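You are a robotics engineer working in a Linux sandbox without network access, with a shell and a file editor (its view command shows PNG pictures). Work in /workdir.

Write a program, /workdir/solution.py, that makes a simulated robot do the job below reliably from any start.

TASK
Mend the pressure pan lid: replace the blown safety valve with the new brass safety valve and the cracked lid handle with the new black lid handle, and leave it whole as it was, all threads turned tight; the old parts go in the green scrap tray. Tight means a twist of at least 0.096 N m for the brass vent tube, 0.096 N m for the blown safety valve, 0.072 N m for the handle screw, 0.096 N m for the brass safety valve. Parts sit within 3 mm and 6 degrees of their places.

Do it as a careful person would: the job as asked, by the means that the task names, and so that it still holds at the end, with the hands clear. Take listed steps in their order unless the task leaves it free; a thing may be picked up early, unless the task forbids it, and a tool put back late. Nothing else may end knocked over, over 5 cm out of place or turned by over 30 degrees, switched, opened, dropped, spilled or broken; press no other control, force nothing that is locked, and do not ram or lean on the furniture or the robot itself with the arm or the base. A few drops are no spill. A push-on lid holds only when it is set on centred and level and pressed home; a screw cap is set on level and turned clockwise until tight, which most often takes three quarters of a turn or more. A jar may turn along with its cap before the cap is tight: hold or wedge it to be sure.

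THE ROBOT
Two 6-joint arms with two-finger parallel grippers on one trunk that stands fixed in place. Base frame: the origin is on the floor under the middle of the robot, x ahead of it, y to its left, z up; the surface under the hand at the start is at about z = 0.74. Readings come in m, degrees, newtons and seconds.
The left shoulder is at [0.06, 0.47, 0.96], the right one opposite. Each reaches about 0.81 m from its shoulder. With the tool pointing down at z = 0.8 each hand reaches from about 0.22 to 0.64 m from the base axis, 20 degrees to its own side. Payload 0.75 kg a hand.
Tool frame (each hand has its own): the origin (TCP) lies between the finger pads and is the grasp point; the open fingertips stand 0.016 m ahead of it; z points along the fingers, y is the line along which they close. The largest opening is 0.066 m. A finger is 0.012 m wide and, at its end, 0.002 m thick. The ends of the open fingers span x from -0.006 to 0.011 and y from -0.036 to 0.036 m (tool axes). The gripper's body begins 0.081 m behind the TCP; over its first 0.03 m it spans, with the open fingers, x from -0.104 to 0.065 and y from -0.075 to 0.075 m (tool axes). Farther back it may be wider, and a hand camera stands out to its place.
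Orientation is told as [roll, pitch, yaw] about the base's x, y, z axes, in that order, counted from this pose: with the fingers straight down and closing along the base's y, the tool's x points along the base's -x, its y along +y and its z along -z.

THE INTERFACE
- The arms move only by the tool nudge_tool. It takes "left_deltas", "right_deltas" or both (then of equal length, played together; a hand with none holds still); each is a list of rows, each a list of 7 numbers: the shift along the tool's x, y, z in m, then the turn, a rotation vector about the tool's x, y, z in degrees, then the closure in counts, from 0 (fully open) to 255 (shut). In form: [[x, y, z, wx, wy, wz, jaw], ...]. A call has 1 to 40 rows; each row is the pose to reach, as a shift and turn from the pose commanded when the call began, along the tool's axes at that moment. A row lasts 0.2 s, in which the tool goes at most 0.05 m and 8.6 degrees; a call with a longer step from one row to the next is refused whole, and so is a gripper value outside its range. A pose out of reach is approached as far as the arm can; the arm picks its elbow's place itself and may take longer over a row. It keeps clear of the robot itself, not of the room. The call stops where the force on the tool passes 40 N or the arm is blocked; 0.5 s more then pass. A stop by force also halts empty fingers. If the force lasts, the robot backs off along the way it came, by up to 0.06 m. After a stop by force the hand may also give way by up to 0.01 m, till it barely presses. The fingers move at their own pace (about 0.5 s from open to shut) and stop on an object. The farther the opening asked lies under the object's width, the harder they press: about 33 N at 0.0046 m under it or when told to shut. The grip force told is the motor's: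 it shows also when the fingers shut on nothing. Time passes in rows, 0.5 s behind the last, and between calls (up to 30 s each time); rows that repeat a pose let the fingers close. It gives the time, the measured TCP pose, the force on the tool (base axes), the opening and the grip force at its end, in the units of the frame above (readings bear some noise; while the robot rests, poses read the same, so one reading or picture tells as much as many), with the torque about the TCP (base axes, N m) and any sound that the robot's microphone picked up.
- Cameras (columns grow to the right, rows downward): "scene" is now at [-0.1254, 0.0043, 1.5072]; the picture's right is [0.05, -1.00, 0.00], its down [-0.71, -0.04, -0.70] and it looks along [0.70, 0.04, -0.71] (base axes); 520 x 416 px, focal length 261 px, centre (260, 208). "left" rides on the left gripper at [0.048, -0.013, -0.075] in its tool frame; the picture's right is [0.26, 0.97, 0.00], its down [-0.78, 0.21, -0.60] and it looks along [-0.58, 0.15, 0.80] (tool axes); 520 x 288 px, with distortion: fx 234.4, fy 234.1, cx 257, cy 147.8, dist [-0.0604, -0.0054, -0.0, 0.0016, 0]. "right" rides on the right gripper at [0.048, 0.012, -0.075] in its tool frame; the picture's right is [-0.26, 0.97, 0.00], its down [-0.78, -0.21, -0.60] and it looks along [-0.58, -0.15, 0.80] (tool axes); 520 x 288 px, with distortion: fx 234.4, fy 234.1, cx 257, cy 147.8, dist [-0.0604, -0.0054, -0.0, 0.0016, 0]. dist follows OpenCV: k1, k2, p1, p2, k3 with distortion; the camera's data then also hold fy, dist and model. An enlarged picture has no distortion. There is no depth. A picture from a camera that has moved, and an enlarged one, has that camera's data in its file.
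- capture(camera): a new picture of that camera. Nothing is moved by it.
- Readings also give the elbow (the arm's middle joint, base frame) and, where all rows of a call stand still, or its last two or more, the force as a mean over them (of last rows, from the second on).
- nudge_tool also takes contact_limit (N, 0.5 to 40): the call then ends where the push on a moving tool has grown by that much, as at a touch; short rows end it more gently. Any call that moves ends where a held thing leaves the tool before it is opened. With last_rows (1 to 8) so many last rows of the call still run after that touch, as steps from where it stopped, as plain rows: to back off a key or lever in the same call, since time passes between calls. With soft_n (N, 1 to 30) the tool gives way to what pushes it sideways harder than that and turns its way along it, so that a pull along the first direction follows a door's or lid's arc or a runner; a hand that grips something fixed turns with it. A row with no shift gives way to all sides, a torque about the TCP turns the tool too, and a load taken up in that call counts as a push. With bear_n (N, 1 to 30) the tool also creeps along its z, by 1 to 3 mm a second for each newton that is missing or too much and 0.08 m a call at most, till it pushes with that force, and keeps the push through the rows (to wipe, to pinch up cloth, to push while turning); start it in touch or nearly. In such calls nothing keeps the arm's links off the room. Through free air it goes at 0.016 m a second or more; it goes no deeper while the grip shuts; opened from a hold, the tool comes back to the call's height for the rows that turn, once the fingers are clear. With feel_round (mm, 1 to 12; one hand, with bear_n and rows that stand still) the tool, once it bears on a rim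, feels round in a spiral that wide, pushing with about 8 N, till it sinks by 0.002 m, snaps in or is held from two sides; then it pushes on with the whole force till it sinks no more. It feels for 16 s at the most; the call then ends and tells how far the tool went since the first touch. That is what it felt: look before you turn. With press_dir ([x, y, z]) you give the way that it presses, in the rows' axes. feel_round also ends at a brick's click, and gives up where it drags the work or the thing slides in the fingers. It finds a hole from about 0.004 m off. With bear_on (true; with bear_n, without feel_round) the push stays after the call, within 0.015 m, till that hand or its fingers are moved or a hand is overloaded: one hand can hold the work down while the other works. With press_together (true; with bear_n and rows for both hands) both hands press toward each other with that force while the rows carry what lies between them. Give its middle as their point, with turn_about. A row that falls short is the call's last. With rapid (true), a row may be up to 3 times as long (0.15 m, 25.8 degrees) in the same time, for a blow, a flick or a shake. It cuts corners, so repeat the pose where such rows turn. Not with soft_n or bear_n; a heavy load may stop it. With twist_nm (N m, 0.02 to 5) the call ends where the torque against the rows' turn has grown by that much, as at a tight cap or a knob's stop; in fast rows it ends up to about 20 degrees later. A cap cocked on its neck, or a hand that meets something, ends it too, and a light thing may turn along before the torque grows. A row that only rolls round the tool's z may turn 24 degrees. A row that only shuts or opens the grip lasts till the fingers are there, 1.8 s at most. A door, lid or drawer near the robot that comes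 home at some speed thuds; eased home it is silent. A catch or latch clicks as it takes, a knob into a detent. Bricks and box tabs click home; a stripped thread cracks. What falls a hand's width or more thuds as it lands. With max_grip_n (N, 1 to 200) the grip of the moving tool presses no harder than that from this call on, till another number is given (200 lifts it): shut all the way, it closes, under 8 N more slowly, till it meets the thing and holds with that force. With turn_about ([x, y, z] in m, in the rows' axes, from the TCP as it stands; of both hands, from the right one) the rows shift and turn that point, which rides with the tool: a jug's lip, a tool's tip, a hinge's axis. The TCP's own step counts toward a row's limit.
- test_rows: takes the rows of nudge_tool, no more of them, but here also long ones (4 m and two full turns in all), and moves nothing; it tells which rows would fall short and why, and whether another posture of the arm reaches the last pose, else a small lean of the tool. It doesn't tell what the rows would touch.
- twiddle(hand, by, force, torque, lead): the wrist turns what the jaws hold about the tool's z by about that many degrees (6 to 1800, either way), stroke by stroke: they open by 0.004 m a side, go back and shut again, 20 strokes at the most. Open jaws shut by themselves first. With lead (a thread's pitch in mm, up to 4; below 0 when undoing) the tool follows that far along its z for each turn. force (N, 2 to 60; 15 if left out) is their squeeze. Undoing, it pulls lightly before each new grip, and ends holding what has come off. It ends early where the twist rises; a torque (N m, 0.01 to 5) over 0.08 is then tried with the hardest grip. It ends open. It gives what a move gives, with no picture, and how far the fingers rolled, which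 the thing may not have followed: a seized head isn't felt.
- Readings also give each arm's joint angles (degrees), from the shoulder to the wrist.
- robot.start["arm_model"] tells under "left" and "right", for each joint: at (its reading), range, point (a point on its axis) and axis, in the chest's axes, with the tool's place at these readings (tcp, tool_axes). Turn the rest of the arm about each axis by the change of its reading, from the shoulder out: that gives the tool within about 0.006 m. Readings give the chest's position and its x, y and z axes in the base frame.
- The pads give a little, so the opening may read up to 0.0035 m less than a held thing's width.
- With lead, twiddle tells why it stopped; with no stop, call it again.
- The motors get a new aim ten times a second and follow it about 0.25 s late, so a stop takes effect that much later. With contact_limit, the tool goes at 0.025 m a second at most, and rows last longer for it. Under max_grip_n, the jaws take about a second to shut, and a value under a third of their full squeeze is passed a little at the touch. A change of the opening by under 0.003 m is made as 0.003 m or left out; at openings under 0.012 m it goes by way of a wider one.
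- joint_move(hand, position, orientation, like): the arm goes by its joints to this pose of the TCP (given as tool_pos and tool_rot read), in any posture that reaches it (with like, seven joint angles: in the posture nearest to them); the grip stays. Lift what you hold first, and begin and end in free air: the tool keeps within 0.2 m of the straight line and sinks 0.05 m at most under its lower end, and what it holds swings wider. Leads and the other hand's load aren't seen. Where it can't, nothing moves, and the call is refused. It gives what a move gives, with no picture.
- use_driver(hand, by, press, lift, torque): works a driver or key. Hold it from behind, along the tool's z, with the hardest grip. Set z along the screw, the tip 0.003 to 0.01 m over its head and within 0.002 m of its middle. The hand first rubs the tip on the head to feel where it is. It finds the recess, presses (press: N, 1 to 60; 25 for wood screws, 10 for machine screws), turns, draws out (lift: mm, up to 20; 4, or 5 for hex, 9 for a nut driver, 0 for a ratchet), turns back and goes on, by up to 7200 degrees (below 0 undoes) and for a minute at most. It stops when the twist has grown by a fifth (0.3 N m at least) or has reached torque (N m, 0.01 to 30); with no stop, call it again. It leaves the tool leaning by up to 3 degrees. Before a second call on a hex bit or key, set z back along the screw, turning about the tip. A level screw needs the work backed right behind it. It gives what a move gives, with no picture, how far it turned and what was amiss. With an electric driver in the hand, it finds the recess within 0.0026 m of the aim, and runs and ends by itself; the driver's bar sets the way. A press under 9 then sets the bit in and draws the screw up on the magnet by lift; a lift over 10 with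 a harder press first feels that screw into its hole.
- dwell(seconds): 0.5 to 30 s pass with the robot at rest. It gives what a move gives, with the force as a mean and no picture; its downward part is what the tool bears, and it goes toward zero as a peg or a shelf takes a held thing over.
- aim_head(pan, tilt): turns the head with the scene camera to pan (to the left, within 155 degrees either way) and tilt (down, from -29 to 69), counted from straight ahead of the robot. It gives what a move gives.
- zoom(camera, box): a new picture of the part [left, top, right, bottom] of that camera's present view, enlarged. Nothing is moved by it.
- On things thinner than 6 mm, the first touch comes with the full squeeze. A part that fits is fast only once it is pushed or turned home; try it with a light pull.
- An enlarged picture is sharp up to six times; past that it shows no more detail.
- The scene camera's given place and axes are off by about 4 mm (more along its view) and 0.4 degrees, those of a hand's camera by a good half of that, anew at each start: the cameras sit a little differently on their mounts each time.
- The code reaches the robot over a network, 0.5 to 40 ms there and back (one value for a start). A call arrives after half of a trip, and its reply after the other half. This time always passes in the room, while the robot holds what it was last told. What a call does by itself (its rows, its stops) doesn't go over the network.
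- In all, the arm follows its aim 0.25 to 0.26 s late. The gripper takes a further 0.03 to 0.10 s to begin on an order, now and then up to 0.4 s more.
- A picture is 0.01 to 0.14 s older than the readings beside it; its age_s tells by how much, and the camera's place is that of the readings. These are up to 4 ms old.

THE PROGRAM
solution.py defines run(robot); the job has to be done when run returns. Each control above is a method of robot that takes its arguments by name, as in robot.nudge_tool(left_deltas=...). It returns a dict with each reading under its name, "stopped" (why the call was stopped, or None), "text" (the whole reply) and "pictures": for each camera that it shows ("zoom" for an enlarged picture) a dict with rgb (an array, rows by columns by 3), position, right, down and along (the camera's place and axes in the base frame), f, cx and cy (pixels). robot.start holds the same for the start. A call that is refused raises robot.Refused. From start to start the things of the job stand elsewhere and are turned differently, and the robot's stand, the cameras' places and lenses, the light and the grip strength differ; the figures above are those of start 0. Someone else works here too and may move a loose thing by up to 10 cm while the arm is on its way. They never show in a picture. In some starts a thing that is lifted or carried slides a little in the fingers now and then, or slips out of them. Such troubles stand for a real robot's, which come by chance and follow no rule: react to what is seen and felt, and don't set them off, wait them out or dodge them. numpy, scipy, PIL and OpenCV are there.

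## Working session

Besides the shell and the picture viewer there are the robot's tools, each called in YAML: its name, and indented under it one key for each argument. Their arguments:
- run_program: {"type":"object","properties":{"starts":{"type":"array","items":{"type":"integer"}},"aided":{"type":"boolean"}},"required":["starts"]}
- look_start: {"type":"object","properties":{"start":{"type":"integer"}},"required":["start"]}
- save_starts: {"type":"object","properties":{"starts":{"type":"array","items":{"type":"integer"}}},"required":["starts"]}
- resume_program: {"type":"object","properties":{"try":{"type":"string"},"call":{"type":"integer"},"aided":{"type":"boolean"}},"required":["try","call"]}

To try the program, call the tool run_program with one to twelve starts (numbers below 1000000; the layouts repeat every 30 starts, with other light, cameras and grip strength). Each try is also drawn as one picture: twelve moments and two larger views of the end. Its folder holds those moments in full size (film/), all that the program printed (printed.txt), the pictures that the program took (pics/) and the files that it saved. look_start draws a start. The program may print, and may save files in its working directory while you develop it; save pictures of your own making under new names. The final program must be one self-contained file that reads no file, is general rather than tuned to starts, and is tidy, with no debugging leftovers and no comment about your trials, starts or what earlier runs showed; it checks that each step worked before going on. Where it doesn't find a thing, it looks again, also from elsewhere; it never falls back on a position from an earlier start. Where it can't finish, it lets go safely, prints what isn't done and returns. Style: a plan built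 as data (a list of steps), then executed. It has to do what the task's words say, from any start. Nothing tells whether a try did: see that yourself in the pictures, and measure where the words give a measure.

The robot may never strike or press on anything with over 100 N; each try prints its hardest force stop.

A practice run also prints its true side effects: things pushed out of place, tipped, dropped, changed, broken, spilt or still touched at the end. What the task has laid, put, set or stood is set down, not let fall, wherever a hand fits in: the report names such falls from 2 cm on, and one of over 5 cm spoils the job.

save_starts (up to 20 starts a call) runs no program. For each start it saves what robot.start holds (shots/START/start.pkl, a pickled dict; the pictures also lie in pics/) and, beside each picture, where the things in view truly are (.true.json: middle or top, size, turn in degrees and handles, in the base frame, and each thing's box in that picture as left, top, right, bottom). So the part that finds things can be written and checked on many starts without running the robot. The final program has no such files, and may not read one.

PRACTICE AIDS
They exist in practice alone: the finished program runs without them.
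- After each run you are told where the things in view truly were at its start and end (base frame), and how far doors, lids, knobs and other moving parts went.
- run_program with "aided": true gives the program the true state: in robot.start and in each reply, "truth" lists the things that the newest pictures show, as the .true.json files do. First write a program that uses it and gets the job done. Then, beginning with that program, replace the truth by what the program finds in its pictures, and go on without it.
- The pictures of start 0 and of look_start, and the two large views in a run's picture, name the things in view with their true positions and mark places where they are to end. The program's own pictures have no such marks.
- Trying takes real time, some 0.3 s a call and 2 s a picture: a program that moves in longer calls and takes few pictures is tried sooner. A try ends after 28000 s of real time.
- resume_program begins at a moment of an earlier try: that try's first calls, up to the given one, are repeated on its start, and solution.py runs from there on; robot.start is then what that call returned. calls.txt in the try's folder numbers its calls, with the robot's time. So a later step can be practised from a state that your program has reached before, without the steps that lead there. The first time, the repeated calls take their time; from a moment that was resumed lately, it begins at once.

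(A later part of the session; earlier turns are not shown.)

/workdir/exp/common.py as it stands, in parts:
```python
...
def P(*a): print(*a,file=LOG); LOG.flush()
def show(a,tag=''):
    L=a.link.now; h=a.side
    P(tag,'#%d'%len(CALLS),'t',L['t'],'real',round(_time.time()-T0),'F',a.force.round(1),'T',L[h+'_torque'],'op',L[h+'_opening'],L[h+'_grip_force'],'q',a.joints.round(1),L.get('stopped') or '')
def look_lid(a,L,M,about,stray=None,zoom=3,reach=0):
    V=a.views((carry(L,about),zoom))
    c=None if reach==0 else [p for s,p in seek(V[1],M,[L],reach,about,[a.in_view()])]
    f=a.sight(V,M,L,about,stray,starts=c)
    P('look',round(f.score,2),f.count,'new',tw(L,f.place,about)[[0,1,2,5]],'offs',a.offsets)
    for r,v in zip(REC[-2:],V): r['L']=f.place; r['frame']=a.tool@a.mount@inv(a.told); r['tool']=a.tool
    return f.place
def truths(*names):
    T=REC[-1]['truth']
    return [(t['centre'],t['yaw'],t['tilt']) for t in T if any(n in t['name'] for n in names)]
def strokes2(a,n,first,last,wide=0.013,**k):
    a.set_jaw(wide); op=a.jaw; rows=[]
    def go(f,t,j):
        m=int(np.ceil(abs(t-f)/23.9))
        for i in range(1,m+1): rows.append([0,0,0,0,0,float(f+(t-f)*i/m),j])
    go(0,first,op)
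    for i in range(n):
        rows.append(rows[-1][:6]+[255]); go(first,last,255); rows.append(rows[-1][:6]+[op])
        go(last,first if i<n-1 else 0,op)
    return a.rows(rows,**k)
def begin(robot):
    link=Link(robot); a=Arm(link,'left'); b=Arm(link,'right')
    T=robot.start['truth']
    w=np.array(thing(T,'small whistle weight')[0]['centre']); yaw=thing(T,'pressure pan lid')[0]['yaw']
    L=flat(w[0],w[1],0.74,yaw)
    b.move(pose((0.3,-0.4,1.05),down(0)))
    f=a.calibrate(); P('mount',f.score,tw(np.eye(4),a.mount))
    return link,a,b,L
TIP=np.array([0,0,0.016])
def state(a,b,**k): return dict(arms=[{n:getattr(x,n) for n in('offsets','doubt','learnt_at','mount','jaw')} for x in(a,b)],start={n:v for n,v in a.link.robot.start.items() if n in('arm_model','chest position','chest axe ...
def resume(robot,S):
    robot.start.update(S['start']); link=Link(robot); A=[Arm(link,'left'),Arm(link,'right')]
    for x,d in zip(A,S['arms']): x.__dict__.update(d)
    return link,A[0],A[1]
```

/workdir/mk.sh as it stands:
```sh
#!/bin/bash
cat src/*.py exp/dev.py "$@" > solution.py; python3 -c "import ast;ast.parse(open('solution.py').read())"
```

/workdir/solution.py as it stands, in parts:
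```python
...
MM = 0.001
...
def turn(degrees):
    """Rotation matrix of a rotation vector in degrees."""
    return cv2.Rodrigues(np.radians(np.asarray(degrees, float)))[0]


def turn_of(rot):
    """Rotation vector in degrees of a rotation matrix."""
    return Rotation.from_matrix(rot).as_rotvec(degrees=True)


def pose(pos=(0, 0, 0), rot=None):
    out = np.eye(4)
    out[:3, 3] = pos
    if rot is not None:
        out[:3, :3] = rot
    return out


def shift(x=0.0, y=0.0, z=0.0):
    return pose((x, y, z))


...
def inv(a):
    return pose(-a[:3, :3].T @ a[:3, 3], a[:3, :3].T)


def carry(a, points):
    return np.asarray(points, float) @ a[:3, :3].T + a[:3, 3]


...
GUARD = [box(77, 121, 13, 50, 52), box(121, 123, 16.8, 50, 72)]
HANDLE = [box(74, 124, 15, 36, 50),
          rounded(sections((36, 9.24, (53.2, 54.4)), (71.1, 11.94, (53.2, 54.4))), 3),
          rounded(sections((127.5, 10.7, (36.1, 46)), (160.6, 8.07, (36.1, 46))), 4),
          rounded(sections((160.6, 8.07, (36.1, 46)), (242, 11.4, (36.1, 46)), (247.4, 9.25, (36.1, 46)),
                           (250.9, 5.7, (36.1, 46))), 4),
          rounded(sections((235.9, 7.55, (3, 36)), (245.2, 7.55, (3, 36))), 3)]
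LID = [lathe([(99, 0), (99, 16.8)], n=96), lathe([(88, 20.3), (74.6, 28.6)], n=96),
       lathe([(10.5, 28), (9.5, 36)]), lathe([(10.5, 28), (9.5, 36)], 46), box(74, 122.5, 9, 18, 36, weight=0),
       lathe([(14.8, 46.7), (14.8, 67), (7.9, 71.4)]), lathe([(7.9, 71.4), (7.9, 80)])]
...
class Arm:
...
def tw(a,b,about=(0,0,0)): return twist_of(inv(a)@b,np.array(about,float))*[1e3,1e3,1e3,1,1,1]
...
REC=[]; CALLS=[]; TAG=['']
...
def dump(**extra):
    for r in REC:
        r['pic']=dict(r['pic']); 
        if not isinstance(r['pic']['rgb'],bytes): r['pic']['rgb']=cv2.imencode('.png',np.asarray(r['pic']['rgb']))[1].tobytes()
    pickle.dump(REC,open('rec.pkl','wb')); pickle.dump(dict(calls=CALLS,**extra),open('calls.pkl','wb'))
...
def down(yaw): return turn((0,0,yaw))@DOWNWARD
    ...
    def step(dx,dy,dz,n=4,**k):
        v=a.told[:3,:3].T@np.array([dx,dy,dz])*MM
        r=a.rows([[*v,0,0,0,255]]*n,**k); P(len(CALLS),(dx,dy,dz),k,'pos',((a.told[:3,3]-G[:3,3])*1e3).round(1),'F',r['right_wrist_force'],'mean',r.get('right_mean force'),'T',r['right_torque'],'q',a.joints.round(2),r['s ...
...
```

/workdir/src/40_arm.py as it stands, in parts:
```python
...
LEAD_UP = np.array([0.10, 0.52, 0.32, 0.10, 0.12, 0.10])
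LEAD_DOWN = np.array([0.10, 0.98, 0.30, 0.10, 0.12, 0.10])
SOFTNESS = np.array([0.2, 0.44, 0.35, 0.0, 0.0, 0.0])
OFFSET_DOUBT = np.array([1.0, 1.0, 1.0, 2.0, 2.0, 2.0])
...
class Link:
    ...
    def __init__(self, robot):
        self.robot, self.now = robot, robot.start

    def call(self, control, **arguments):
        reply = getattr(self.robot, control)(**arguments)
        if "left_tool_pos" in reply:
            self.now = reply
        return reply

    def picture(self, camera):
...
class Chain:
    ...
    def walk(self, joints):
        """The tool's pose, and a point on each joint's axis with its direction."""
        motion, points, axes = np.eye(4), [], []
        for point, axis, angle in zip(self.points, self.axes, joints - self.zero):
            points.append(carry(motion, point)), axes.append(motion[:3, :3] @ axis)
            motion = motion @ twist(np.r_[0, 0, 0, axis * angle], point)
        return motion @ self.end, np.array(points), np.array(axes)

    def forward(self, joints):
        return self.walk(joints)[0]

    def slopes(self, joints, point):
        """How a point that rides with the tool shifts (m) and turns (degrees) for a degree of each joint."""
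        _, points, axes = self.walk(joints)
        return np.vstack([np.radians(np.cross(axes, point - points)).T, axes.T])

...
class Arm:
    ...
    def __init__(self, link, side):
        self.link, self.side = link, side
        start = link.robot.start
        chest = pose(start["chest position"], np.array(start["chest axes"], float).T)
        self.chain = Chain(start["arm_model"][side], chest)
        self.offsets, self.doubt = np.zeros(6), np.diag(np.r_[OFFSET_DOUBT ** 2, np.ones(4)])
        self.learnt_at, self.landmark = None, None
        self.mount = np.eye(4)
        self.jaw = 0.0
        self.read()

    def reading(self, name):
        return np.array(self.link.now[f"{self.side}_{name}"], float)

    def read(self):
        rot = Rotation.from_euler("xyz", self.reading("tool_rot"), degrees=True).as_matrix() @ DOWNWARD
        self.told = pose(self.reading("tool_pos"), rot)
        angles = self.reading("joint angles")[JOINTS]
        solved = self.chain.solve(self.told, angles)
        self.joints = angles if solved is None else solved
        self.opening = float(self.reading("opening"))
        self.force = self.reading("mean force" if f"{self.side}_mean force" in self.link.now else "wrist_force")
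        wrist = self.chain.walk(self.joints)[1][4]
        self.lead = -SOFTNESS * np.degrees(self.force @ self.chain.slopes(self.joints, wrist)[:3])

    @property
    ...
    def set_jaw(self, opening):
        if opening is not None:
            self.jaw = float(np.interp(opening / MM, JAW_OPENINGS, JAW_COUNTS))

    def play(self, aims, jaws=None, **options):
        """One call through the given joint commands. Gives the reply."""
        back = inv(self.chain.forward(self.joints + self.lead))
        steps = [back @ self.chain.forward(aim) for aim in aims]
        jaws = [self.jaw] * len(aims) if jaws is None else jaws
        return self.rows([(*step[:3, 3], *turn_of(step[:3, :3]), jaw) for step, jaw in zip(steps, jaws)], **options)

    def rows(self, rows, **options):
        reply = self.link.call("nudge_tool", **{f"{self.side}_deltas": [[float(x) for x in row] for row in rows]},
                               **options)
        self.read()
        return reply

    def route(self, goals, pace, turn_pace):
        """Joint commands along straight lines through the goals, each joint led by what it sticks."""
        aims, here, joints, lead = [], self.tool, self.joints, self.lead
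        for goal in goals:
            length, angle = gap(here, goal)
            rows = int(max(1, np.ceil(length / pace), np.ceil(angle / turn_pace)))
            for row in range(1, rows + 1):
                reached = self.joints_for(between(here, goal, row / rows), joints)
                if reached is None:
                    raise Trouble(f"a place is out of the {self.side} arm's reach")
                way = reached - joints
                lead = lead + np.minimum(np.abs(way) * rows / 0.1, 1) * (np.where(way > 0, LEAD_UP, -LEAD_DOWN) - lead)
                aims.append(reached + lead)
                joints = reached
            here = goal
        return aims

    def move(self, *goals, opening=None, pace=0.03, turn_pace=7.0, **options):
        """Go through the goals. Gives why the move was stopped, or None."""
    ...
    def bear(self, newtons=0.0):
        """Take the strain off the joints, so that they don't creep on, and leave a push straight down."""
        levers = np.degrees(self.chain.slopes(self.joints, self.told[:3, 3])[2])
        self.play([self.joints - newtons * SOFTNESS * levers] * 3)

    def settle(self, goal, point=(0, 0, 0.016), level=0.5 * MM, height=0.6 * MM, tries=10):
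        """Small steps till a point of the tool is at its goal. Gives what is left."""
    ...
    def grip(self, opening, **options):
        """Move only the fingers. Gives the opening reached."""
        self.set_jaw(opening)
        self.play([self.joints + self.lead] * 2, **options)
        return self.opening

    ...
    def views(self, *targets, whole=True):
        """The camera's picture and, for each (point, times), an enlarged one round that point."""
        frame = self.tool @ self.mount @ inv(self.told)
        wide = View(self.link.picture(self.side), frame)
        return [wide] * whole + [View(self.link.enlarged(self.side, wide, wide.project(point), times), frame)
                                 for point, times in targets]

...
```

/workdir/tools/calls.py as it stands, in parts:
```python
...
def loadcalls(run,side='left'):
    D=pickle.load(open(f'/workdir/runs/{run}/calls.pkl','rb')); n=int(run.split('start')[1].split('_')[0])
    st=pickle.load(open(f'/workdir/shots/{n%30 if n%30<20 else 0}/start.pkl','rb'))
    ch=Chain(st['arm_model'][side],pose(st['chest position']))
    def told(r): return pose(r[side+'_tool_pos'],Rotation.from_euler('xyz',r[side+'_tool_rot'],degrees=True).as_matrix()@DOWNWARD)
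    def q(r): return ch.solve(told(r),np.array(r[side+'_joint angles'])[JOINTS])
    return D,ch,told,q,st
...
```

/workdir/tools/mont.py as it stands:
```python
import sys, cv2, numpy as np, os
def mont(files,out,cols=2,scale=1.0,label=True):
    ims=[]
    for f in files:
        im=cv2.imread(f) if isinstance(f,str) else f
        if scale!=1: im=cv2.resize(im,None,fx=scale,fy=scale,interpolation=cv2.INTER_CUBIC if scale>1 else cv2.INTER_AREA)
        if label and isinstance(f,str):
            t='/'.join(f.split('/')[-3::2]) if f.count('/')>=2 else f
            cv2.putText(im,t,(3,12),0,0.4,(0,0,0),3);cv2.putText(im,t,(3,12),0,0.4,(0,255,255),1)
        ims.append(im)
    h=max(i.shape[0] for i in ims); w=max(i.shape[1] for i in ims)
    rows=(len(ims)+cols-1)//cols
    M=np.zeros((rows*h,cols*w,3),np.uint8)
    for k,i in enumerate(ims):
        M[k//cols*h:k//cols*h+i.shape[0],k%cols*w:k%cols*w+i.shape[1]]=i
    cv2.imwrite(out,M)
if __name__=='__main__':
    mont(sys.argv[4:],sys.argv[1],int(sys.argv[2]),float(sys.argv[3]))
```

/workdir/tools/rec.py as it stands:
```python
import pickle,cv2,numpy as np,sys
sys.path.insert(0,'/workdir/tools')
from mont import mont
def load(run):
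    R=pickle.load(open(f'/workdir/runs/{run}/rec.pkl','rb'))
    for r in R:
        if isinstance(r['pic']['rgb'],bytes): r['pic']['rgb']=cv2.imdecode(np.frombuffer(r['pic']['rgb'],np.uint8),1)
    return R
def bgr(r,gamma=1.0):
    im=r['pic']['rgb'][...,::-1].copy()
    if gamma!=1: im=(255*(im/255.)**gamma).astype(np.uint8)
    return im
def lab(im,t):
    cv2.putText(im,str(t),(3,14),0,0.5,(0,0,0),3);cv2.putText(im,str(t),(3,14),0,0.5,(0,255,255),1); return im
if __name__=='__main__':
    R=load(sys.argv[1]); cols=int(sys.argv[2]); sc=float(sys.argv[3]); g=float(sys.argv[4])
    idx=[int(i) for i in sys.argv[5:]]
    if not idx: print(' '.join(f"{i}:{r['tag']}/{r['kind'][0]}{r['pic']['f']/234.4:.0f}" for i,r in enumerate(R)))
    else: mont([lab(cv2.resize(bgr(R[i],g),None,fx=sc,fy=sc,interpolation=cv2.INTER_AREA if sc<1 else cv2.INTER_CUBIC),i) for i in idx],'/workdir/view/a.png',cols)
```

```bash
cd /workdir && cat runs/016_start0/log.txt | sed 's/  */ /g'; tail -3 runs/016_start0/calls.txt
```

```text
 #1 t 2.7 real 2 F [1.3 1.3 2.7] T [-0.15, 0.15, 0.02] op 0.0 25.0 q [ 33.1 29.2 106.7 0.2 44.7 32.8] 
2 (0, 0, -3) {} pos [-0.8 1.5 -5.6] F [2.2, 2.0, 2.7] mean [1.5, 1.36, 2.86] T [-0.16, 0.16, 0.03] q [ 33.09 29.57 106.89 0.22 43.98 32.68] 
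3 (0, 0, -3) {} pos [-1.2 1.4 -8.4] F [1.6, 1.1, 2.9] mean [1.51, 1.14, 2.77] T [-0.2, 0.17, 0.06] q [ 33.08 29.94 106.94 0.3 43.64 32.61] 
4 (0, 0, -3) {} pos [ -1.9 1. -11.9] F [0.9, -0.5, 2.6] mean [-0.18, 0.01, 2.88] T [-0.17, 0.18, 0.03] q [ 33.1 30.38 107.04 0.26 43.23 32.76] 
5 (0, 0, -3) {} pos [ -1.8 0.7 -14.8] F [0.1, -0.5, 2.9] mean [-0.59, 0.1, 2.6] T [-0.16, 0.2, 0.07] q [ 33.06 30.78 107.07 0.26 42.81 32.71] 
6 (0, 0, -3) {} pos [ -1.7 0.8 -18.2] F [0.3, -0.8, 2.4] mean [-0.57, -0.31, 2.95] T [-0.14, 0.19, 0.04] q [ 33.07 31.27 107.04 0.27 42.34 32.71] 
7 (0, 0, -3) {} pos [ -1.7 0.6 -19.6] F [-2.0, -0.7, 8.9] mean [-1.7, -0.87, 8.1] T [-0.13, 0.19, 0.03] q [ 33.04 31.46 107.07 0.27 42.13 32.69] 
8 (0, 0, -3) {} pos [ -0.8 1.1 -19.5] F [-1.8, -1.8, 14.9] mean [-2.09, -1.11, 14.24] T [-0.12, 0.28, 0.06] q [ 33.03 31.41 107.13 0.28 41.76 32.67] 
9 (0, 0, -3) {} pos [ -0.1 1.7 -19.4] F [-4.3, -2.7, 21.2] mean [-4.2, -2.5, 20.31] T [-0.2, 0.32, 0.04] q [ 33.03 31.45 107.02 0.32 41.69 32.64] 
10 (0, 0, -3) {} pos [ 0.5 2.3 -19.6] F [-7.9, -5.8, 24.5] mean [-7.4, -4.97, 24.99] T [-0.16, 0.38, 0.04] q [ 33.03 31.46 107.05 0.41 41.37 32.56] 
11 (0, 0, -3) {} pos [ 2.4 3.3 -19.9] F [-8.4, -5.2, 29.2] mean [-7.34, -5.06, 28.54] T [-0.15, 0.43, 0.08] q [ 33.01 31.52 107.03 0.39 40.75 32.56] 
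12 (0, 0, -3) {} pos [ 3.6 4.1 -19.6] F [-8.8, -5.5, 34.1] mean [-8.61, -6.17, 32.98] T [-0.19, 0.47, 0.04] q [ 33.01 31.5 106.98 0.4 40.46 32.55] 
13 (0, 0, -3) {} pos [ 5.7 6.1 -19.7] F [-5.8, -3.8, 28.0] mean [-11.36, -7.8, 37.07] T [-0.1, 0.34, -0.03] q [ 33.07 31.51 107.02 0.46 39.55 32.65] stopped in row 4 (right hand): the force on the tool passed its limit at 41 N (the readings are from after the stop); the commanded pose is now the measured one
14 (0, 0, -3) {} pos [ 5.5 5.6 -19.6] F [-1.4, -0.5, 4.1] mean [-1.67, -0.46, 2.91] T [0.1, -0.07, -0.06] q [ 33.08 31.52 106.96 0.28 39.79 32.8 ] 
15 (0, 0, -3) {} pos [ 5.5 5.6 -19.6] F [-2.3, -2.2, 7.9] mean [-2.29, -1.68, 8.13] T [-0.05, 0.16, -0.07] q [ 33.08 31.52 106.96 0.28 39.79 32.8 ] 
16 (0, 0, -3) {} pos [ 6. 5.9 -19.6] F [-5.1, -3.6, 15.3] mean [-5.26, -3.49, 15.26] T [-0.14, 0.35, -0.03] q [ 33.06 31.54 106.93 0.33 39.67 32.74] 
17 (0, 0, -3) {} pos [ 7. 6.7 -19.6] F [-5.2, -3.3, 19.9] mean [-5.58, -3.47, 19.79] T [-0.14, 0.4, -0.05] q [ 33.1 31.51 107. 0.25 39.18 32.84] 
18 (0, 0, -3) {} pos [ 8.5 7.6 -19.7] F [-7.6, -4.7, 25.7] mean [-7.34, -4.7, 24.95] T [-0.17, 0.44, -0.01] q [ 33.08 31.54 107. 0.31 38.66 32.75] 
19 (0, 0, -3) {} pos [ 9.3 8.2 -19.7] F [-11.0, -6.9, 30.8] mean [-10.89, -6.53, 30.75] T [-0.16, 0.48, 0.0] q [ 33.1 31.57 106.94 0.27 38.46 32.8 ] 
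20 (0, 0, 0) {} pos [ 9.8 8.5 -19.7] F [-10.6, -5.8, 30.3] mean [-10.96, -6.53, 30.32] T [-0.12, 0.42, -0.02] q [ 33.12 31.61 106.87 0.18 38.41 32.89] 
21 (0, 0, 0) {} pos [ 10.4 8.7 -19.7] F [-8.7, -6.2, 29.6] mean [-9.23, -5.6, 29.7] T [-0.1, 0.45, 0.01] q [ 33.09 31.63 106.83 0.23 38.28 32.81] 
22 (0, 0, 0) {} pos [ 10.8 8.9 -19.7] F [-8.0, -4.7, 29.0] mean [-8.29, -5.0, 29.11] T [-0.12, 0.43, 0.01] q [ 33.04 31.66 106.77 0.37 38.26 32.65] 
23 (0, 0, 3) {} pos [ 10.9 9. -19.7] F [-6.5, -3.1, 24.1] mean [-6.43, -3.64, 24.47] T [0.04, 0.11, 0.0] q [ 33.07 31.65 106.81 0.28 38.15 32.75] 
24 (0, 0, 3) {} pos [ 10.9 9.1 -19.6] F [-3.5, -2.7, 16.8] mean [-4.97, -2.97, 17.58] T [0.19, -0.07, -0.01] q [ 33.1 31.7 106.67 0.23 38.38 32.82] 
25 (0, 0, 3) {} pos [ 10.7 9. -19.5] F [0.3, 0.0, 7.9] mean [-0.66, -0.49, 9.18] T [0.2, -0.16, -0.09] q [ 33.07 31.69 106.65 0.31 38.49 32.73] 
26 (0, 0, 3) {} pos [ 10. 8.5 -19.5] F [1.8, 1.0, 5.5] mean [1.23, 0.8, 6.53] T [0.21, -0.16, -0.01] q [ 33.1 31.69 106.63 0.22 38.79 32.84] 
27 (0, 0, 3) {} pos [ 8.2 7.4 -19.5] F [2.4, 1.0, 1.8] mean [1.57, 0.73, 2.01] T [0.14, -0.17, -0.08] q [ 33.11 31.73 106.52 0.2 39.58 32.88] 
28 (0, 0, 3) {} pos [ 6.9 6.5 -19.3] F [3.4, 2.3, -0.1] mean [3.42, 2.04, -1.0] T [0.14, -0.19, -0.01] q [ 33.1 31.65 106.61 0.19 39.93 32.89] 
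29 (0, 0, 3) {} pos [ 5.4 5.3 -19.4] F [4.0, 2.3, -2.9] mean [4.15, 2.74, -3.2] T [0.15, -0.19, -0.03] q [ 33.09 31.64 106.65 0.14 40.4 32.93] 
30 (0, 0, 3) {} pos [ 4. 4.6 -19.5] F [5.3, 2.7, -5.1] mean [5.9, 3.81, -5.49] T [0.16, -0.18, -0.01] q [ 33.12 31.61 106.73 0.13 40.71 32.96] 
31 (0, 0, 3) {} pos [ 3.5 4.2 -15.9] F [5.5, 2.5, -5.2] mean [6.13, 4.1, -5.38] T [0.15, -0.17, -0.01] q [ 33.09 31.06 106.81 0.22 41.26 32.87] 
32 (0, 0, 3) {} pos [ 3.1 4.1 -12.9] F [4.3, 2.7, -4.3] mean [4.75, 2.9, -5.16] T [0.15, -0.18, -0.02] q [ 33.12 30.66 106.78 0.17 41.84 32.94] 
33 (0, 0, 3) {} pos [ 3. 3.8 -10.8] F [4.3, 2.9, -5.3] mean [4.49, 2.77, -5.39] T [0.13, -0.19, -0.01] q [ 33.09 30.33 106.83 0.17 42.1 32.91] 
34 (0, 0, 3) {} pos [ 2.8 3.7 -8.5] F [3.6, 3.0, -5.0] mean [3.89, 2.33, -5.1] T [0.18, -0.19, -0.03] q [ 33.1 29.99 106.87 0.17 42.41 32.91] 
35 (0, 0, 0) {} pos [ 2.7 3.6 -8.1] F [3.9, 1.7, -4.7] mean [3.9, 2.47, -4.8] T [0.16, -0.12, -0.01] q [ 33.09 29.92 106.9 0.17 42.45 32.91] 
36 (0, 0, 0) {} pos [ 2.5 3.7 -7.7] F [3.1, 2.0, -4.8] mean [3.25, 2.17, -4.3] T [0.14, -0.13, -0.02] q [ 33.12 29.85 106.93 0.17 42.49 32.94] 
37 (0, 0, 0) {'bear_n': 2} pos [ 5. 5.2 -16.8] F [-0.7, -0.9, 3.0] mean [0.82, 0.35, 1.04] T [-0.1, 0.21, 0.01] q [ 33.13 31.13 106.95 0.1 40.39 32.98] 
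38 (0, 0, 0) {'bear_n': 2} pos [ 5.2 5.4 -19.5] F [-2.7, -2.5, 5.8] mean [-2.07, -1.4, 5.4] T [0.05, -0.01, 0.02] q [ 33.12 31.49 107. 0.15 39.84 32.94] 
39 (0, 0, 0) {'bear_n': 5} pos [ 5.3 5.5 -19.5] F [-3.4, -2.7, 7.7] mean [-2.96, -2.02, 8.07] T [-0.03, 0.07, 0.02] q [ 33.12 31.5 106.97 0.15 39.86 32.94] 
40 (0, 0, 0) {'bear_n': 5} pos [ 5.5 5.7 -19.5] F [-3.5, -2.6, 7.3] mean [-3.3, -2.17, 8.18] T [-0.01, 0.04, 0.02] q [ 33.13 31.54 106.89 0.15 39.89 32.95] 
41 (0, 0, 0) {'bear_n': 10} pos [ 6.2 5.9 -19.6] F [-3.8, -1.9, 14.1] mean [-3.29, -2.18, 12.48] T [-0.12, 0.3, 0.04] q [ 33.11 31.55 106.91 0.11 39.64 32.96] 
42 (0, 0, 0) {'bear_n': 2} pos [ 6. 5.8 -19.6] F [-0.3, 0.0, 5.2] mean [-0.07, -0.09, 5.42] T [-0.02, 0.01, -0.02] q [ 33.09 31.55 106.9 0.19 39.74 32.87] 
43 (0, 0, 0) {'bear_n': 1} pos [ 6. 5.8 -19.6] F [0.3, -0.6, 4.1] mean [0.11, 0.2, 4.68] T [-0.01, 0.04, -0.04] q [ 33.09 31.55 106.9 0.19 39.74 32.87] 
44 (0, 0, 0) {} pos [ 6. 5.8 -19.6] F [-0.3, 1.2, 4.3] mean [-0.09, 0.18, 4.53] T [-0.01, 0.05, 0.0] q [ 33.09 31.55 106.9 0.19 39.74 32.87] 
45 (0, 0, 0) {} pos [ 6. 5.8 -19.6] F [-0.1, -0.6, 5.2] mean [0.18, 0.0, 4.72] T [-0.02, 0.07, 0.0] q [ 33.09 31.55 106.9 0.19 39.74 32.87] 
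46 (0, 0, 20) {} pos [ 3.1 4.1 -9.7] F [4.9, 3.0, -4.8] mean None T [0.1, -0.2, -0.03] q [ 33.11 30.15 106.88 0.21 42.09 32.89] 
47 (0, 0, 0) {} pos [ 3. 3.9 -9.4] F [4.6, 2.2, -3.2] mean [4.65, 3.23, -4.94] T [0.09, -0.13, -0.01] q [ 33.13 30.11 106.88 0.09 42.19 33.01] 
48 (0, 0, -40) {'contact_limit': 3} pos [ 2.6 3.6 -18.4] F [0.7, 0.6, -3.0] mean None T [0.13, -0.2, -0.02] q [ 33.11 31.4 106.84 0.13 41.17 32.96] stopped in row 1 (right hand): the force on the tool changed by as much as was asked; the commanded pose now lies on the row's line, as far along as the tool got
49 (0, 0, 0) {} pos [ 2.5 3.6 -18.1] F [5.1, 2.5, -2.7] mean [4.75, 3.34, -3.8] T [-0.14, 0.12, 0.03] q [ 33.08 31.32 106.91 0.25 41.12 32.83] 
50 (0, 0, 20) {} pos [2.3 3.7 0.3] F [2.8, 2.2, -4.9] mean None T [0.11, -0.18, 0.02] q [ 33.12 28.68 107.02 0.21 43.44 32.91] 
51 (0, 0, 0) {} pos [2.3 3.7 0.7] F [3.7, 3.7, -4.0] mean [3.75, 2.56, -4.87] T [0.1, -0.16, 0.0] q [ 33.12 28.62 107.01 0.21 43.5 32.91] 
52 (0, 0, -40) {'contact_limit': 6} pos [ 5.3 5.8 -19.5] F [-0.8, -0.5, -0.1] mean None T [0.06, -0.21, 0.02] q [ 33.08 31.48 107.02 0.41 39.72 32.8 ] stopped in row 1 (right hand): the force on the tool changed by as much as was asked; the commanded pose now lies on the row's line, as far along as the tool got
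53 (0, 0, 0) {} pos [ 5. 5.6 -19.5] F [3.3, 2.0, -1.7] mean [2.59, 1.94, -0.74] T [0.01, -0.04, 0.05] q [ 33.05 31.47 107.04 0.5 39.8 32.6 ] 
54 (0, 0, 30) {} pos [0.4 2.5 1.4] F [1.0, -0.2, -6.0] mean None T [0.15, -0.22, -0.01] q [ 33.04 28.51 107.03 0.43 44.2 32.58] 
52 104.9 s nudge_tool
53 107.4 s nudge_tool
54 108.4 s nudge_tool
```

```bash
cd /workdir && python3 - <<'EOF'
import re
s=open('src/40_arm.py').read()
s=s.replace('''        self.robot, self.now = robot, robot.start

    def call(self, control, **arguments):
        reply = getattr(self.robot, control)(**arguments)
        if "left_tool_pos" in reply:
            self.now = reply
        return reply
''','''        self.robot, self.now, self.arms = robot, robot.start, []

    def call(self, control, **arguments):
        reply = getattr(self.robot, control)(**arguments)
        if "left_tool_pos" in reply:
            self.now = reply
            for arm in self.arms:
                arm.read()
        return reply
''')
s=s.replace('''        self.jaw = 0.0
        self.read()
''','''        self.jaw, self.touching = 0.0, False
        self.read()
        self.aim = self.joints + self.felt_lead()
        link.arms.append(self)
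''')
s=s.replace('''        wrist = self.chain.walk(self.joints)[1][4]
        self.lead = -SOFTNESS * np.degrees(self.force @ self.chain.slopes(self.joints, wrist)[:3])
''','''
    def felt_lead(self):
        """How far the commands lead the joints, by the force reading. Friction shows in it only by half."""
        wrist = self.chain.walk(self.joints)[1][4]
        torques = -np.degrees(self.force @ self.chain.slopes(self.joints, wrist)[:3])
        return SOFTNESS * torques * (1 if self.touching else 2)
''')
s=s.replace("SOFTNESS = np.array([0.2, 0.44, 0.35, 0.0, 0.0, 0.0])","LEAD_AT_REST = (LEAD_UP - LEAD_DOWN) / 2\nSOFTNESS = np.array([0.1, 0.22, 0.18, 0.0, 0.0, 0.0])")
s=s.replace("back = inv(self.chain.forward(self.joints + self.lead))","back = inv(self.chain.forward(self.aim))")
s=s.replace('''        return self.rows([(*step[:3, 3], *turn_of(step[:3, :3]), jaw) for step, jaw in zip(steps, jaws)], **options)

    def rows(self, rows, **options):
        reply = self.link.call("nudge_tool", **{f"{self.side}_deltas": [[float(x) for x in row] for row in rows]},
                               **options)
        self.read()
        return reply
''','''        rows = [[float(x) for x in (*step[:3, 3], *turn_of(step[:3, :3]), jaw)] for step, jaw in zip(steps, jaws)]
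        reply = self.link.call("nudge_tool", **{f"{self.side}_deltas": rows}, **options)
        felt = self.joints + self.felt_lead()
        if reply["stopped"] or "bear_n" in options:
            self.aim = felt
        else:
            self.aim = aims[-1] if self.touching else (aims[-1] + felt) / 2
        return reply
''')
s=s.replace("aims, here, joints, lead = [], self.tool, self.joints, self.lead","aims, here, joints, lead = [], self.tool, self.joints, self.aim - self.joints")
s=s.replace("self.play([self.joints - newtons * SOFTNESS * levers] * 3)","self.play([self.joints + LEAD_AT_REST - newtons * SOFTNESS * levers] * 3)")
s=s.replace("self.play([self.joints + self.lead] * 2, **options)","self.play([self.aim] * 2, **options)")
open('src/40_arm.py','w').write(s)
c=open('exp/common.py').read()
i=c.index('def strokes2'); j=c.index('def begin')
c=c[:i]+'''def strokes2(a,n,first,last,wide=0.013,**k):
    a.set_jaw(wide); op=a.jaw; rolls=[]; jaws=[]
    def go(f,t,j):
        m=int(np.ceil(abs(t-f)/23.9))
        for i in range(1,m+1): rolls.append(f+(t-f)*i/m); jaws.append(j)
    go(0,first,op)
    for i in range(n):
        rolls.append(first); jaws.append(255); go(first,last,255); rolls.append(last); jaws.append(op)
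        go(last,first if i<n-1 else 0,op)
    return a.play([a.aim+ROLL*x for x in rolls],jaws,**k)
ROLL=np.array([0,0,0,0,0,1.0])
'''+c[j:]
c+='''
def loadS(run,k):
    return pickle.loads(BLOB)
'''
open('exp/common.py','w').write(c)
EOF
cat > res.sh <<'EOF'
#!/bin/bash
# res.sh run key files...   builds solution.py with the saved state embedded
run=$1; key=$2; shift; shift
python3 - "$run" "$key" <<'PY'
import pickle,sys,base64
S=pickle.load(open(f'/workdir/runs/{sys.argv[1]}/calls.pkl','rb'))['S']
k=sys.argv[2]; k=int(k) if k.isdigit() and int(k) in S else k
print('keys',{a:b['call'] for a,b in S.items()})
open('/workdir/exp/blob.py','w').write('import base64\nSAVED=pickle.loads(base64.b64decode(%r))\nCALLS.extend([dict(control="x",args={},tag="",reply={})]*SAVED["call"])\n'%base64.b64encode(pickle.dumps(S[k])))
PY
./mk.sh exp/common.py exp/blob.py "$@"
EOF
chmod +x res.sh
python3 - <<'EOF'
import sys
exec(open('/workdir/tools/calls.py').read().split("if __name__")[0])
D,ch,told,q,st=loadcalls('015_start5')
j=q(st); print(tw if 0 else '', turn_of(inv(ch.forward(j))[:3,:3]@ch.forward(j+np.array([0,0,0,0,0,10.]))[:3,:3]), (inv(ch.forward(j))@ch.forward(j+np.array([0,0,0,0,0,10.])))[:3,3]*1e3)
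EOF
cat > exp/e14.py <<'EOF'
def run(robot):
  S={}
  try:
    link,a,b=resume(robot,SAVED); L=SAVED['L']; about=np.array([0.098,0,0.052]); M=LID+HANDLE+GUARD
    def peek(tag):
        a.views((carry(L,(x*MM,0,0.056)),4),whole=False); P(tag,len(CALLS),len(REC)-1,link.now['t'],tw(at(0),a.tool,TIP)[:3],a.force.round(1),a.opening,[(t['centre'],t['yaw'],t['tilt'],t['foot_top_z']) for t in REC[-1]['truth'] if 'screw' in t['name'] and 'handle' in t['name']],truths('pan lid'),'real',round(_time.time()-T0))
    def at(h): return L@shift(x*MM,0,52*MM+7.65*MM*np.sin(np.radians(lean)))@pose(rot=turn((0,-lean,0))@down(0))@shift(-0.3*MM,0,-0.016-h*MM)
    x,lean,half=110,13,21
    a.touching=True; a.aim=a.joints+a.felt_lead(); peek('start')
    for i in range(3): strokes2(a,2,half,-half); peek('more')
    a.grip(0); peek('shut')
    a.touching=False; T=a.tool
    a.move(shift(0,0,0.006)@T,pace=0.003); peek('up')
    a.move(shift(0,0,0.001)@T,pace=0.003); peek('down'); a.grip(0.014); peek('open')
    a.move(at(26)); L=look_lid(a,L,M,about,(0.003,2))
    x,lean,half=86,0,19
    a.move(at(26),opening=0.014); L=look_lid(a,L,M,about)
    a.move(at(7)); P('settle',a.settle(at(6),height=2*MM,level=0.7*MM)*1e3); L=look_lid(a,L,M,about)
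    a.move(at(2),pace=0.003); P(tw(at(0),a.tool,TIP)); a.touching=True; a.move(at(-1),pace=0.003); P(tw(at(0),a.tool,TIP)); show(a); a.bear(4); show(a)
    for i in range(16):
        r=strokes2(a,6,half,-half); peek('stroke')
    S[0]=state(a,b,L=L,call=len(CALLS))
    a.touching=False
    a.move(at(30)); L=look_lid(a,L,M,about,(0.003,2)); S[1]=state(a,b,L=L,call=len(CALLS))
  finally: dump(S=S)
EOF
sed -i "s/for n in('offsets','doubt','learnt_at','mount','jaw')/for n in('offsets','doubt','learnt_at','mount','jaw','aim','touching')/" exp/common.py
./res.sh 015_start5 0 exp/e14.py
```

```text
 [ -0.01   0.   -10.  ] [-0.    0.01  0.  ]
keys {0: 67, 1: 122, 2: 125}
```

```bash
cd /workdir && sed -i 's/ROLL=np.array(\[0,0,0,0,0,1.0\])/ROLL=np.array([0,0,0,0,0,-1.0])/' exp/common.py && ./res.sh 015_start5 0 exp/e14.py
```

```text
keys {0: 67, 1: 122, 2: 125}
```

resume_program:
  try: "015_start5"
  call: 67
  aided: true

```text
start 5: the program ran to its end; ended at 414 s after 92 calls; force stops 0; side effects: none; picture: runs/017_start5/film.png
truly, at the start (base frame, m): pressure pan lid middle [0.421, 0.212, 0.76], turned -87.0 degrees; black lid handle middle [0.46, 0.572, 0.773], turned -2.0 degrees; steel hand guard middle [0.425, 0.124, 0.801], turned -87.0 degrees; brass vent tube middle [0.42, 0.224, 0.787], turned -87.0 degrees; small whistle weight middle [0.42, 0.224, 0.802], turned -87.0 degrees; brass safety valve middle [0.311, 0.43, 0.753], turned -100.0 degrees; handle screw middle [0.424, 0.138, 0.785], turned -87.0 degrees; handle screw middle [0.425, 0.114, 0.785], turned -87.0 degrees; blown safety valve middle [0.422, 0.178, 0.779], turned -87.0 degrees; cracked lid handle middle [0.427, 0.08, 0.769], turned -87.0 degrees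; scrap tray top [0.437, -0.151, 0.744], turned -87.0 degrees; green scrap tray middle [0.437, -0.151, 0.755], turned -87.0 degrees; cross screwdriver middle [0.456, 0.445, 0.759], turned -2.0 degrees; repair tray middle [0.458, 0.507, 0.76], turned -92.0 degrees
truly, at the end (base frame, m): pressure pan lid middle [0.414, 0.213, 0.76], turned -83.0 degrees; black lid handle middle [0.46, 0.572, 0.773], turned -2.0 degrees; steel hand guard middle [0.424, 0.126, 0.801], turned -85.0 degrees; small whistle weight middle [0.413, 0.224, 0.802], turned -83.0 degrees; brass safety valve middle [0.311, 0.43, 0.753], turned -100.0 degrees; handle screw middle [0.422, 0.14, 0.791], turned -178.0 degrees; handle screw middle [0.427, 0.115, 0.79], turned -48.0 degrees; cracked lid handle middle [0.429, 0.082, 0.769], turned -86.0 degrees; scrap tray top [0.437, -0.151, 0.744], turned -87.0 degrees; green scrap tray middle [0.437, -0.151, 0.755], turned -87.0 degrees; cross screwdriver middle [0.456, 0.445, 0.759], turned -2.0 degrees; pan lid leaflet middle [0.782, 0.138, 0.873], turned -95.0 degrees; repair tray middle [0.458, 0.507, 0.76], turned -92.0 degrees
```

```bash
cd /workdir && cat runs/017_start5/log.txt | sed 's/  */ /g'; python3 tools/rec.py 017_start5 3 1 0.7 0 4 5 7 9 15 28 30 32
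```

```text
start 69 1 190.8 [-1.94 2.14 -0.73] [ 1.3 -0.8 1.3] 0.013 [([0.425, 0.137, 0.785], -85.0, 0, [0.774, 0.796]), ([0.427, 0.113, 0.79], -77.0, 0, [0.779, 0.801])] [([0.419, 0.211, 0.76], -85.0, 0), ([0.782, 0.138, 0.873], -95.0, 0)] real 343
more 72 3 195.2 [-1.87 2.12 -0.86] [-0.2 0.4 0.7] 0.0132 [([0.425, 0.137, 0.785], -85.0, 0, [0.774, 0.796]), ([0.427, 0.113, 0.79], -77.0, 0, [0.779, 0.801])] [([0.419, 0.211, 0.76], -85.0, 0), ([0.782, 0.138, 0.873], -95.0, 0)] real 351
more 75 5 200.0 [-1.94 1.96 -0.23] [ 1.6 -0.8 -0.1] 0.0132 [([0.425, 0.137, 0.785], -85.0, 0, [0.774, 0.796]), ([0.427, 0.113, 0.79], -77.0, 0, [0.779, 0.801])] [([0.419, 0.211, 0.76], -85.0, 0), ([0.782, 0.138, 0.873], -95.0, 0)] real 361
more 78 7 204.1 [-2.13 1.62 -1.05] [-2.6 2.2 0.8] 0.0132 [([0.424, 0.137, 0.785], -85.0, 0, [0.774, 0.796]), ([0.426, 0.113, 0.79], -77.0, 0, [0.779, 0.801])] [([0.418, 0.212, 0.76], -85.0, 0), ([0.782, 0.138, 0.873], -95.0, 0)] real 371
shut 81 9 205.3 [-2.12 1.7 -0.96] [-2.4 1.7 1. ] 0.0079 [([0.424, 0.137, 0.785], -85.0, 0, [0.774, 0.796]), ([0.426, 0.113, 0.79], -77.0, 0, [0.779, 0.801])] [([0.418, 0.212, 0.76], -85.0, 0), ([0.782, 0.138, 0.873], -95.0, 0)] real 374
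up 84 11 206.4 [-0.98 0.41 -2.4 ] [ 2.9 -2.7 -5.8] 0.0079 [([0.423, 0.139, 0.785], -85.0, 0, [0.774, 0.796]), ([0.425, 0.114, 0.792], -77.0, 0, [0.781, 0.803])] [([0.417, 0.213, 0.76], -86.0, 0), ([0.782, 0.138, 0.873], -95.0, 0)] real 378
down 87 13 207.2 [-2.32 1.49 -2.85] [-5. 3. 1.1] 0.0081 [([0.424, 0.138, 0.785], -85.0, 0, [0.774, 0.796]), ([0.426, 0.114, 0.791], -77.0, 1, [0.78, 0.802])] [([0.418, 0.212, 0.76], -85.0, 0), ([0.782, 0.138, 0.873], -95.0, 0)] real 380
open 90 15 208.3 [-2.18 1.59 -2.26] [-6. 5.1 1. ] 0.0139 [([0.424, 0.138, 0.785], -85.0, 0, [0.774, 0.796]), ([0.426, 0.114, 0.79], -77.0, 0, [0.779, 0.801])] [([0.418, 0.212, 0.76], -85.0, 0), ([0.782, 0.138, 0.873], -95.0, 0)] real 381
look 0.85 583 new [ 0.31 -0.04 0. 1.59] offs [-0.61 0.13 -0.44 2.64 0.83 0.01]
look 0.76 549 new [0.44 0.18 0.05 0.66] offs [-0.63 0.1 -0.44 2.55 0.59 0.84]
settle [-0.09 -0.48 -0.82]
look 0.75 406 new [ 0.07 -0.02 0.05 0.1 ] offs [-0.64 0.12 -0.44 2.56 0.57 0.88]
[-1.06 -0.36 -3.27 0.05 -0.3 0.39]
[-0.43 0.3 0.08 -0.26 -0.29 0.16]
 #107 t 218.8 real 390 F [ 0.7 -0.6 5.5] T [0.1, 0.18, 0.01] op 0.0139 0.1 q [ 43.6 38.5 81.6 -2.6 59.3 -44.5] 
 #108 t 219.9 real 395 F [ 3.5 -3.4 5.4] T [0.18, 0.14, 0.02] op 0.0139 0.0 q [ 43.7 38.5 81.7 -2.7 59.2 -44.4] 
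stroke 111 23 231.7 [-0.4 -0.13 -0.01] [-0.1 -0.8 2.7] 0.0128 [([0.423, 0.139, 0.785], 58.0, 0, [0.774, 0.796]), ([0.424, 0.115, 0.79], -87.0, 6, [0.779, 0.802])] [([0.417, 0.213, 0.76], -85.0, 0), ([0.782, 0.138, 0.873], -95.0, 0)] real 429
stroke 114 25 244.2 [-0.71 -0.06 -0.31] [-1.1 2.2 0. ] 0.0128 [([0.423, 0.139, 0.786], -139.0, 0, [0.775, 0.797]), ([0.425, 0.115, 0.79], -88.0, 0, [0.779, 0.801])] [([0.416, 0.213, 0.76], -85.0, 0), ([0.782, 0.138, 0.873], -95.0, 0)] real 468
stroke 117 27 255.4 [-1.1 0.05 -0. ] [ 2.2 -3.2 1.4] 0.0128 [([0.423, 0.139, 0.786], -21.0, 0, [0.775, 0.797]), ([0.425, 0.115, 0.79], -91.0, 3, [0.779, 0.801])] [([0.416, 0.213, 0.76], -85.0, 0), ([0.782, 0.138, 0.873], -95.0, 0)] real 494
stroke 120 29 268.0 [-1.11 1.12 -1.9 ] [0.1 0.3 1.5] 0.0125 [([0.424, 0.139, 0.786], 141.0, 0, [0.775, 0.797]), ([0.427, 0.115, 0.79], -53.0, 0, [0.779, 0.801])] [([0.416, 0.213, 0.76], -84.0, 0), ([0.782, 0.138, 0.873], -95.0, 0)] real 521
stroke 123 31 280.1 [-0.42 0.29 -0.3 ] [-0.8 0. 1. ] 0.0128 [([0.424, 0.139, 0.787], -57.0, 0, [0.776, 0.798]), ([0.427, 0.115, 0.79], -53.0, 0, [0.779, 0.801])] [([0.416, 0.213, 0.76], -84.0, 0), ([0.782, 0.138, 0.873], -95.0, 0)] real 541
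stroke 126 33 291.3 [-0.58 -0.22 -0.1 ] [-0.8 1.5 1.8] 0.0128 [([0.423, 0.138, 0.787], 67.0, 0, [0.776, 0.798]), ([0.425, 0.115, 0.79], -64.0, 5, [0.778, 0.802])] [([0.415, 0.212, 0.76], -84.0, 0), ([0.782, 0.138, 0.873], -95.0, 0)] real 567
stroke 129 35 304.1 [-0.29 -0.17 -0.11] [-2.6 3. 0.7] 0.0128 [([0.423, 0.138, 0.787], -131.0, 0, [0.776, 0.798]), ([0.425, 0.115, 0.79], -54.0, 6, [0.778, 0.802])] [([0.415, 0.212, 0.76], -84.0, 0), ([0.782, 0.138, 0.873], -95.0, 0)] real 601
stroke 132 37 316.2 [-1.27 -0.24 -0.29] [-0.3 0.6 0.8] 0.0128 [([0.423, 0.138, 0.788], 33.0, 0, [0.777, 0.799]), ([0.424, 0.114, 0.79], -56.0, 6, [0.778, 0.802])] [([0.415, 0.212, 0.76], -84.0, 0), ([0.782, 0.138, 0.873], -95.0, 0)] real 640
stroke 135 39 328.0 [-0.91 -1.09 -0.3 ] [-1. 0.9 1.3] 0.0128 [([0.423, 0.138, 0.788], 165.0, 0, [0.777, 0.799]), ([0.425, 0.115, 0.79], -48.0, 0, [0.779, 0.801])] [([0.415, 0.212, 0.76], -84.0, 0), ([0.782, 0.138, 0.873], -95.0, 0)] real 676
stroke 138 41 340.2 [-0.58 0.17 -0.19] [-2. 2. 1.5] 0.0128 [([0.423, 0.138, 0.788], -35.0, 0, [0.777, 0.799]), ([0.425, 0.114, 0.79], -50.0, 5, [0.778, 0.802])] [([0.415, 0.212, 0.76], -84.0, 0), ([0.782, 0.138, 0.873], -95.0, 0)] real 706
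stroke 141 43 352.7 [-0.61 -1.16 -0. ] [-2.3 2. 0.8] 0.0128 [([0.422, 0.139, 0.789], 133.0, 0, [0.778, 0.8]), ([0.425, 0.115, 0.79], -49.0, 0, [0.779, 0.801])] [([0.414, 0.213, 0.76], -84.0, 0), ([0.782, 0.138, 0.873], -95.0, 0)] real 749
stroke 144 45 364.9 [-0.17 -0.46 -0.31] [-3.8 4. 0.6] 0.0128 [([0.424, 0.138, 0.789], -54.0, 0, [0.778, 0.8]), ([0.427, 0.114, 0.79], -63.0, 0, [0.779, 0.801])] [([0.415, 0.212, 0.76], -83.0, 0), ([0.782, 0.138, 0.873], -95.0, 0)] real 772
stroke 147 47 376.5 [-0.11 0.32 0. ] [ 1. -0.3 1.7] 0.0128 [([0.424, 0.137, 0.789], 83.0, 0, [0.778, 0.8]), ([0.427, 0.113, 0.79], -68.0, 0, [0.779, 0.801])] [([0.415, 0.211, 0.76], -83.0, 0), ([0.782, 0.138, 0.873], -95.0, 0)] real 798
stroke 150 49 388.5 [-2.81 -1.76 0.09] [ 1.3 -3.4 0.9] 0.013 [([0.422, 0.138, 0.79], -134.0, 0, [0.779, 0.801]), ([0.424, 0.114, 0.79], -71.0, 0, [0.779, 0.801])] [([0.414, 0.212, 0.76], -84.0, 0), ([0.782, 0.138, 0.873], -95.0, 0)] real 826
stroke 153 51 401.1 [-0.34 -0.88 -0.41] [-4.6 3. 0.8] 0.0128 [([0.422, 0.14, 0.79], 49.0, 0, [0.779, 0.801]), ([0.424, 0.116, 0.79], -54.0, 2, [0.779, 0.801])] [([0.413, 0.213, 0.76], -83.0, 0), ([0.782, 0.138, 0.873], -95.0, 0)] real 873
stroke 156 53 413.5 [-0.38 0.51 -0.08] [-1.8 2.3 1.1] 0.0128 [([0.424, 0.139, 0.79], -119.0, 0, [0.779, 0.801]), ([0.426, 0.115, 0.79], -49.0, 0, [0.779, 0.801])] [([0.414, 0.213, 0.76], -83.0, 0), ([0.782, 0.138, 0.873], -95.0, 0)] real 914
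look 0.57 545 new [-0.62 0.38 -0.11 2.2 ] offs [-0.53 0.13 -0.5 2.56 0.57 0.76]
```

View /workdir/view/a.png

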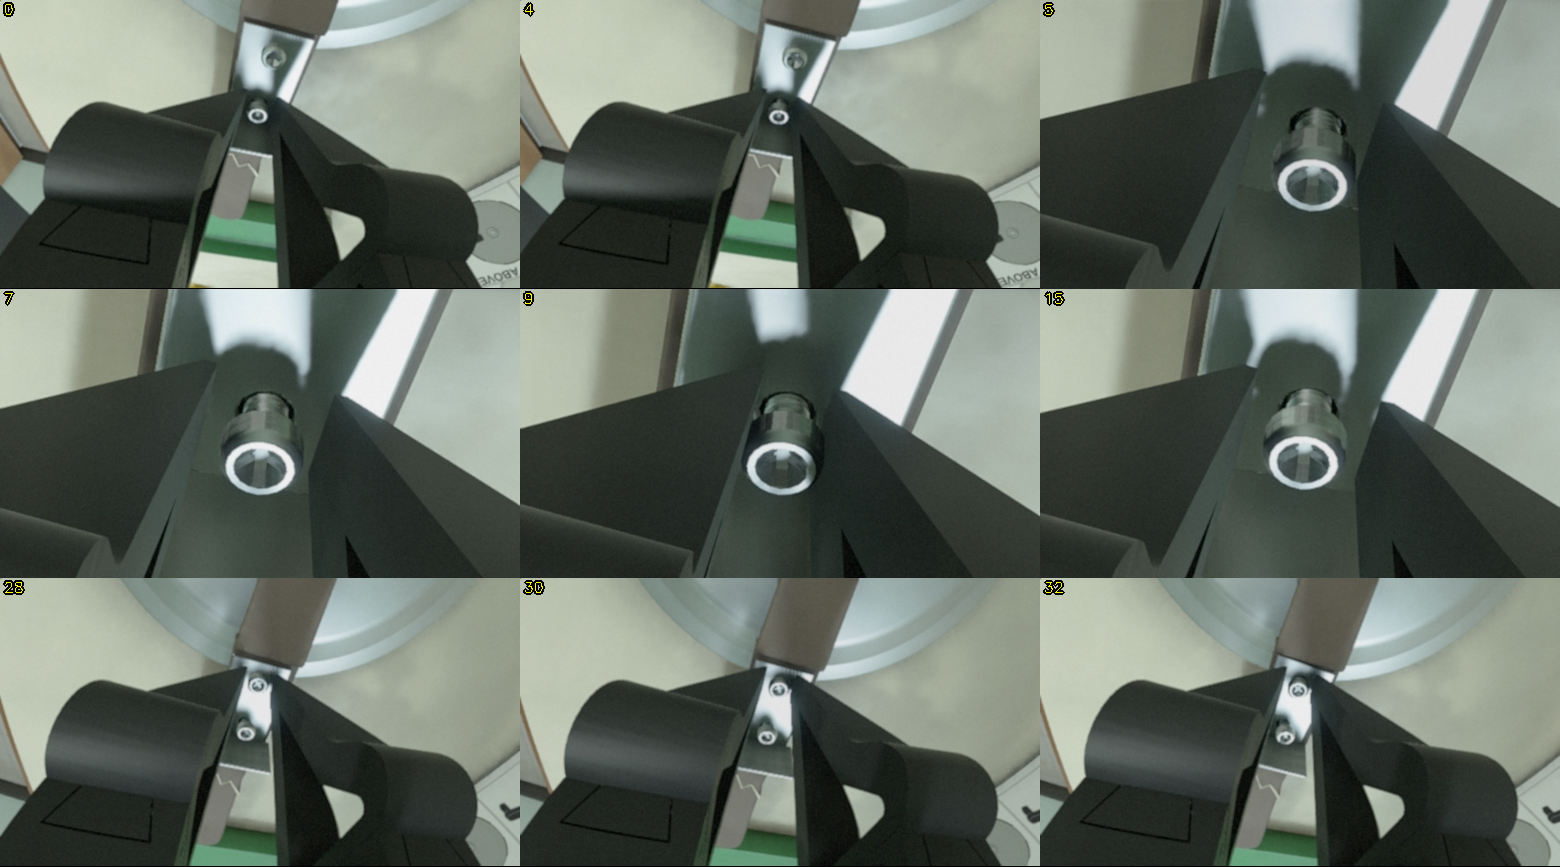

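```bash
cd /workdir && python3 tools/rec.py 017_start5 2 1.5 0.7 49 53 54 55; python3 -c "
import pickle
S=pickle.load(open('/workdir/runs/017_start5/calls.pkl','rb'))['S']; print({k:v['call'] for k,v in S.items()})"; tail -4 runs/017_start5/calls.txt; head -3 runs/017_start5/calls.txt
```

```text
{0: 156, 1: 159}
156 413.6 s zoom
157 414.3 s nudge_tool
158 414.3 s capture
159 414.3 s zoom
1 3.4 s nudge_tool
2 4.7 s nudge_tool
3 4.7 s capture
```

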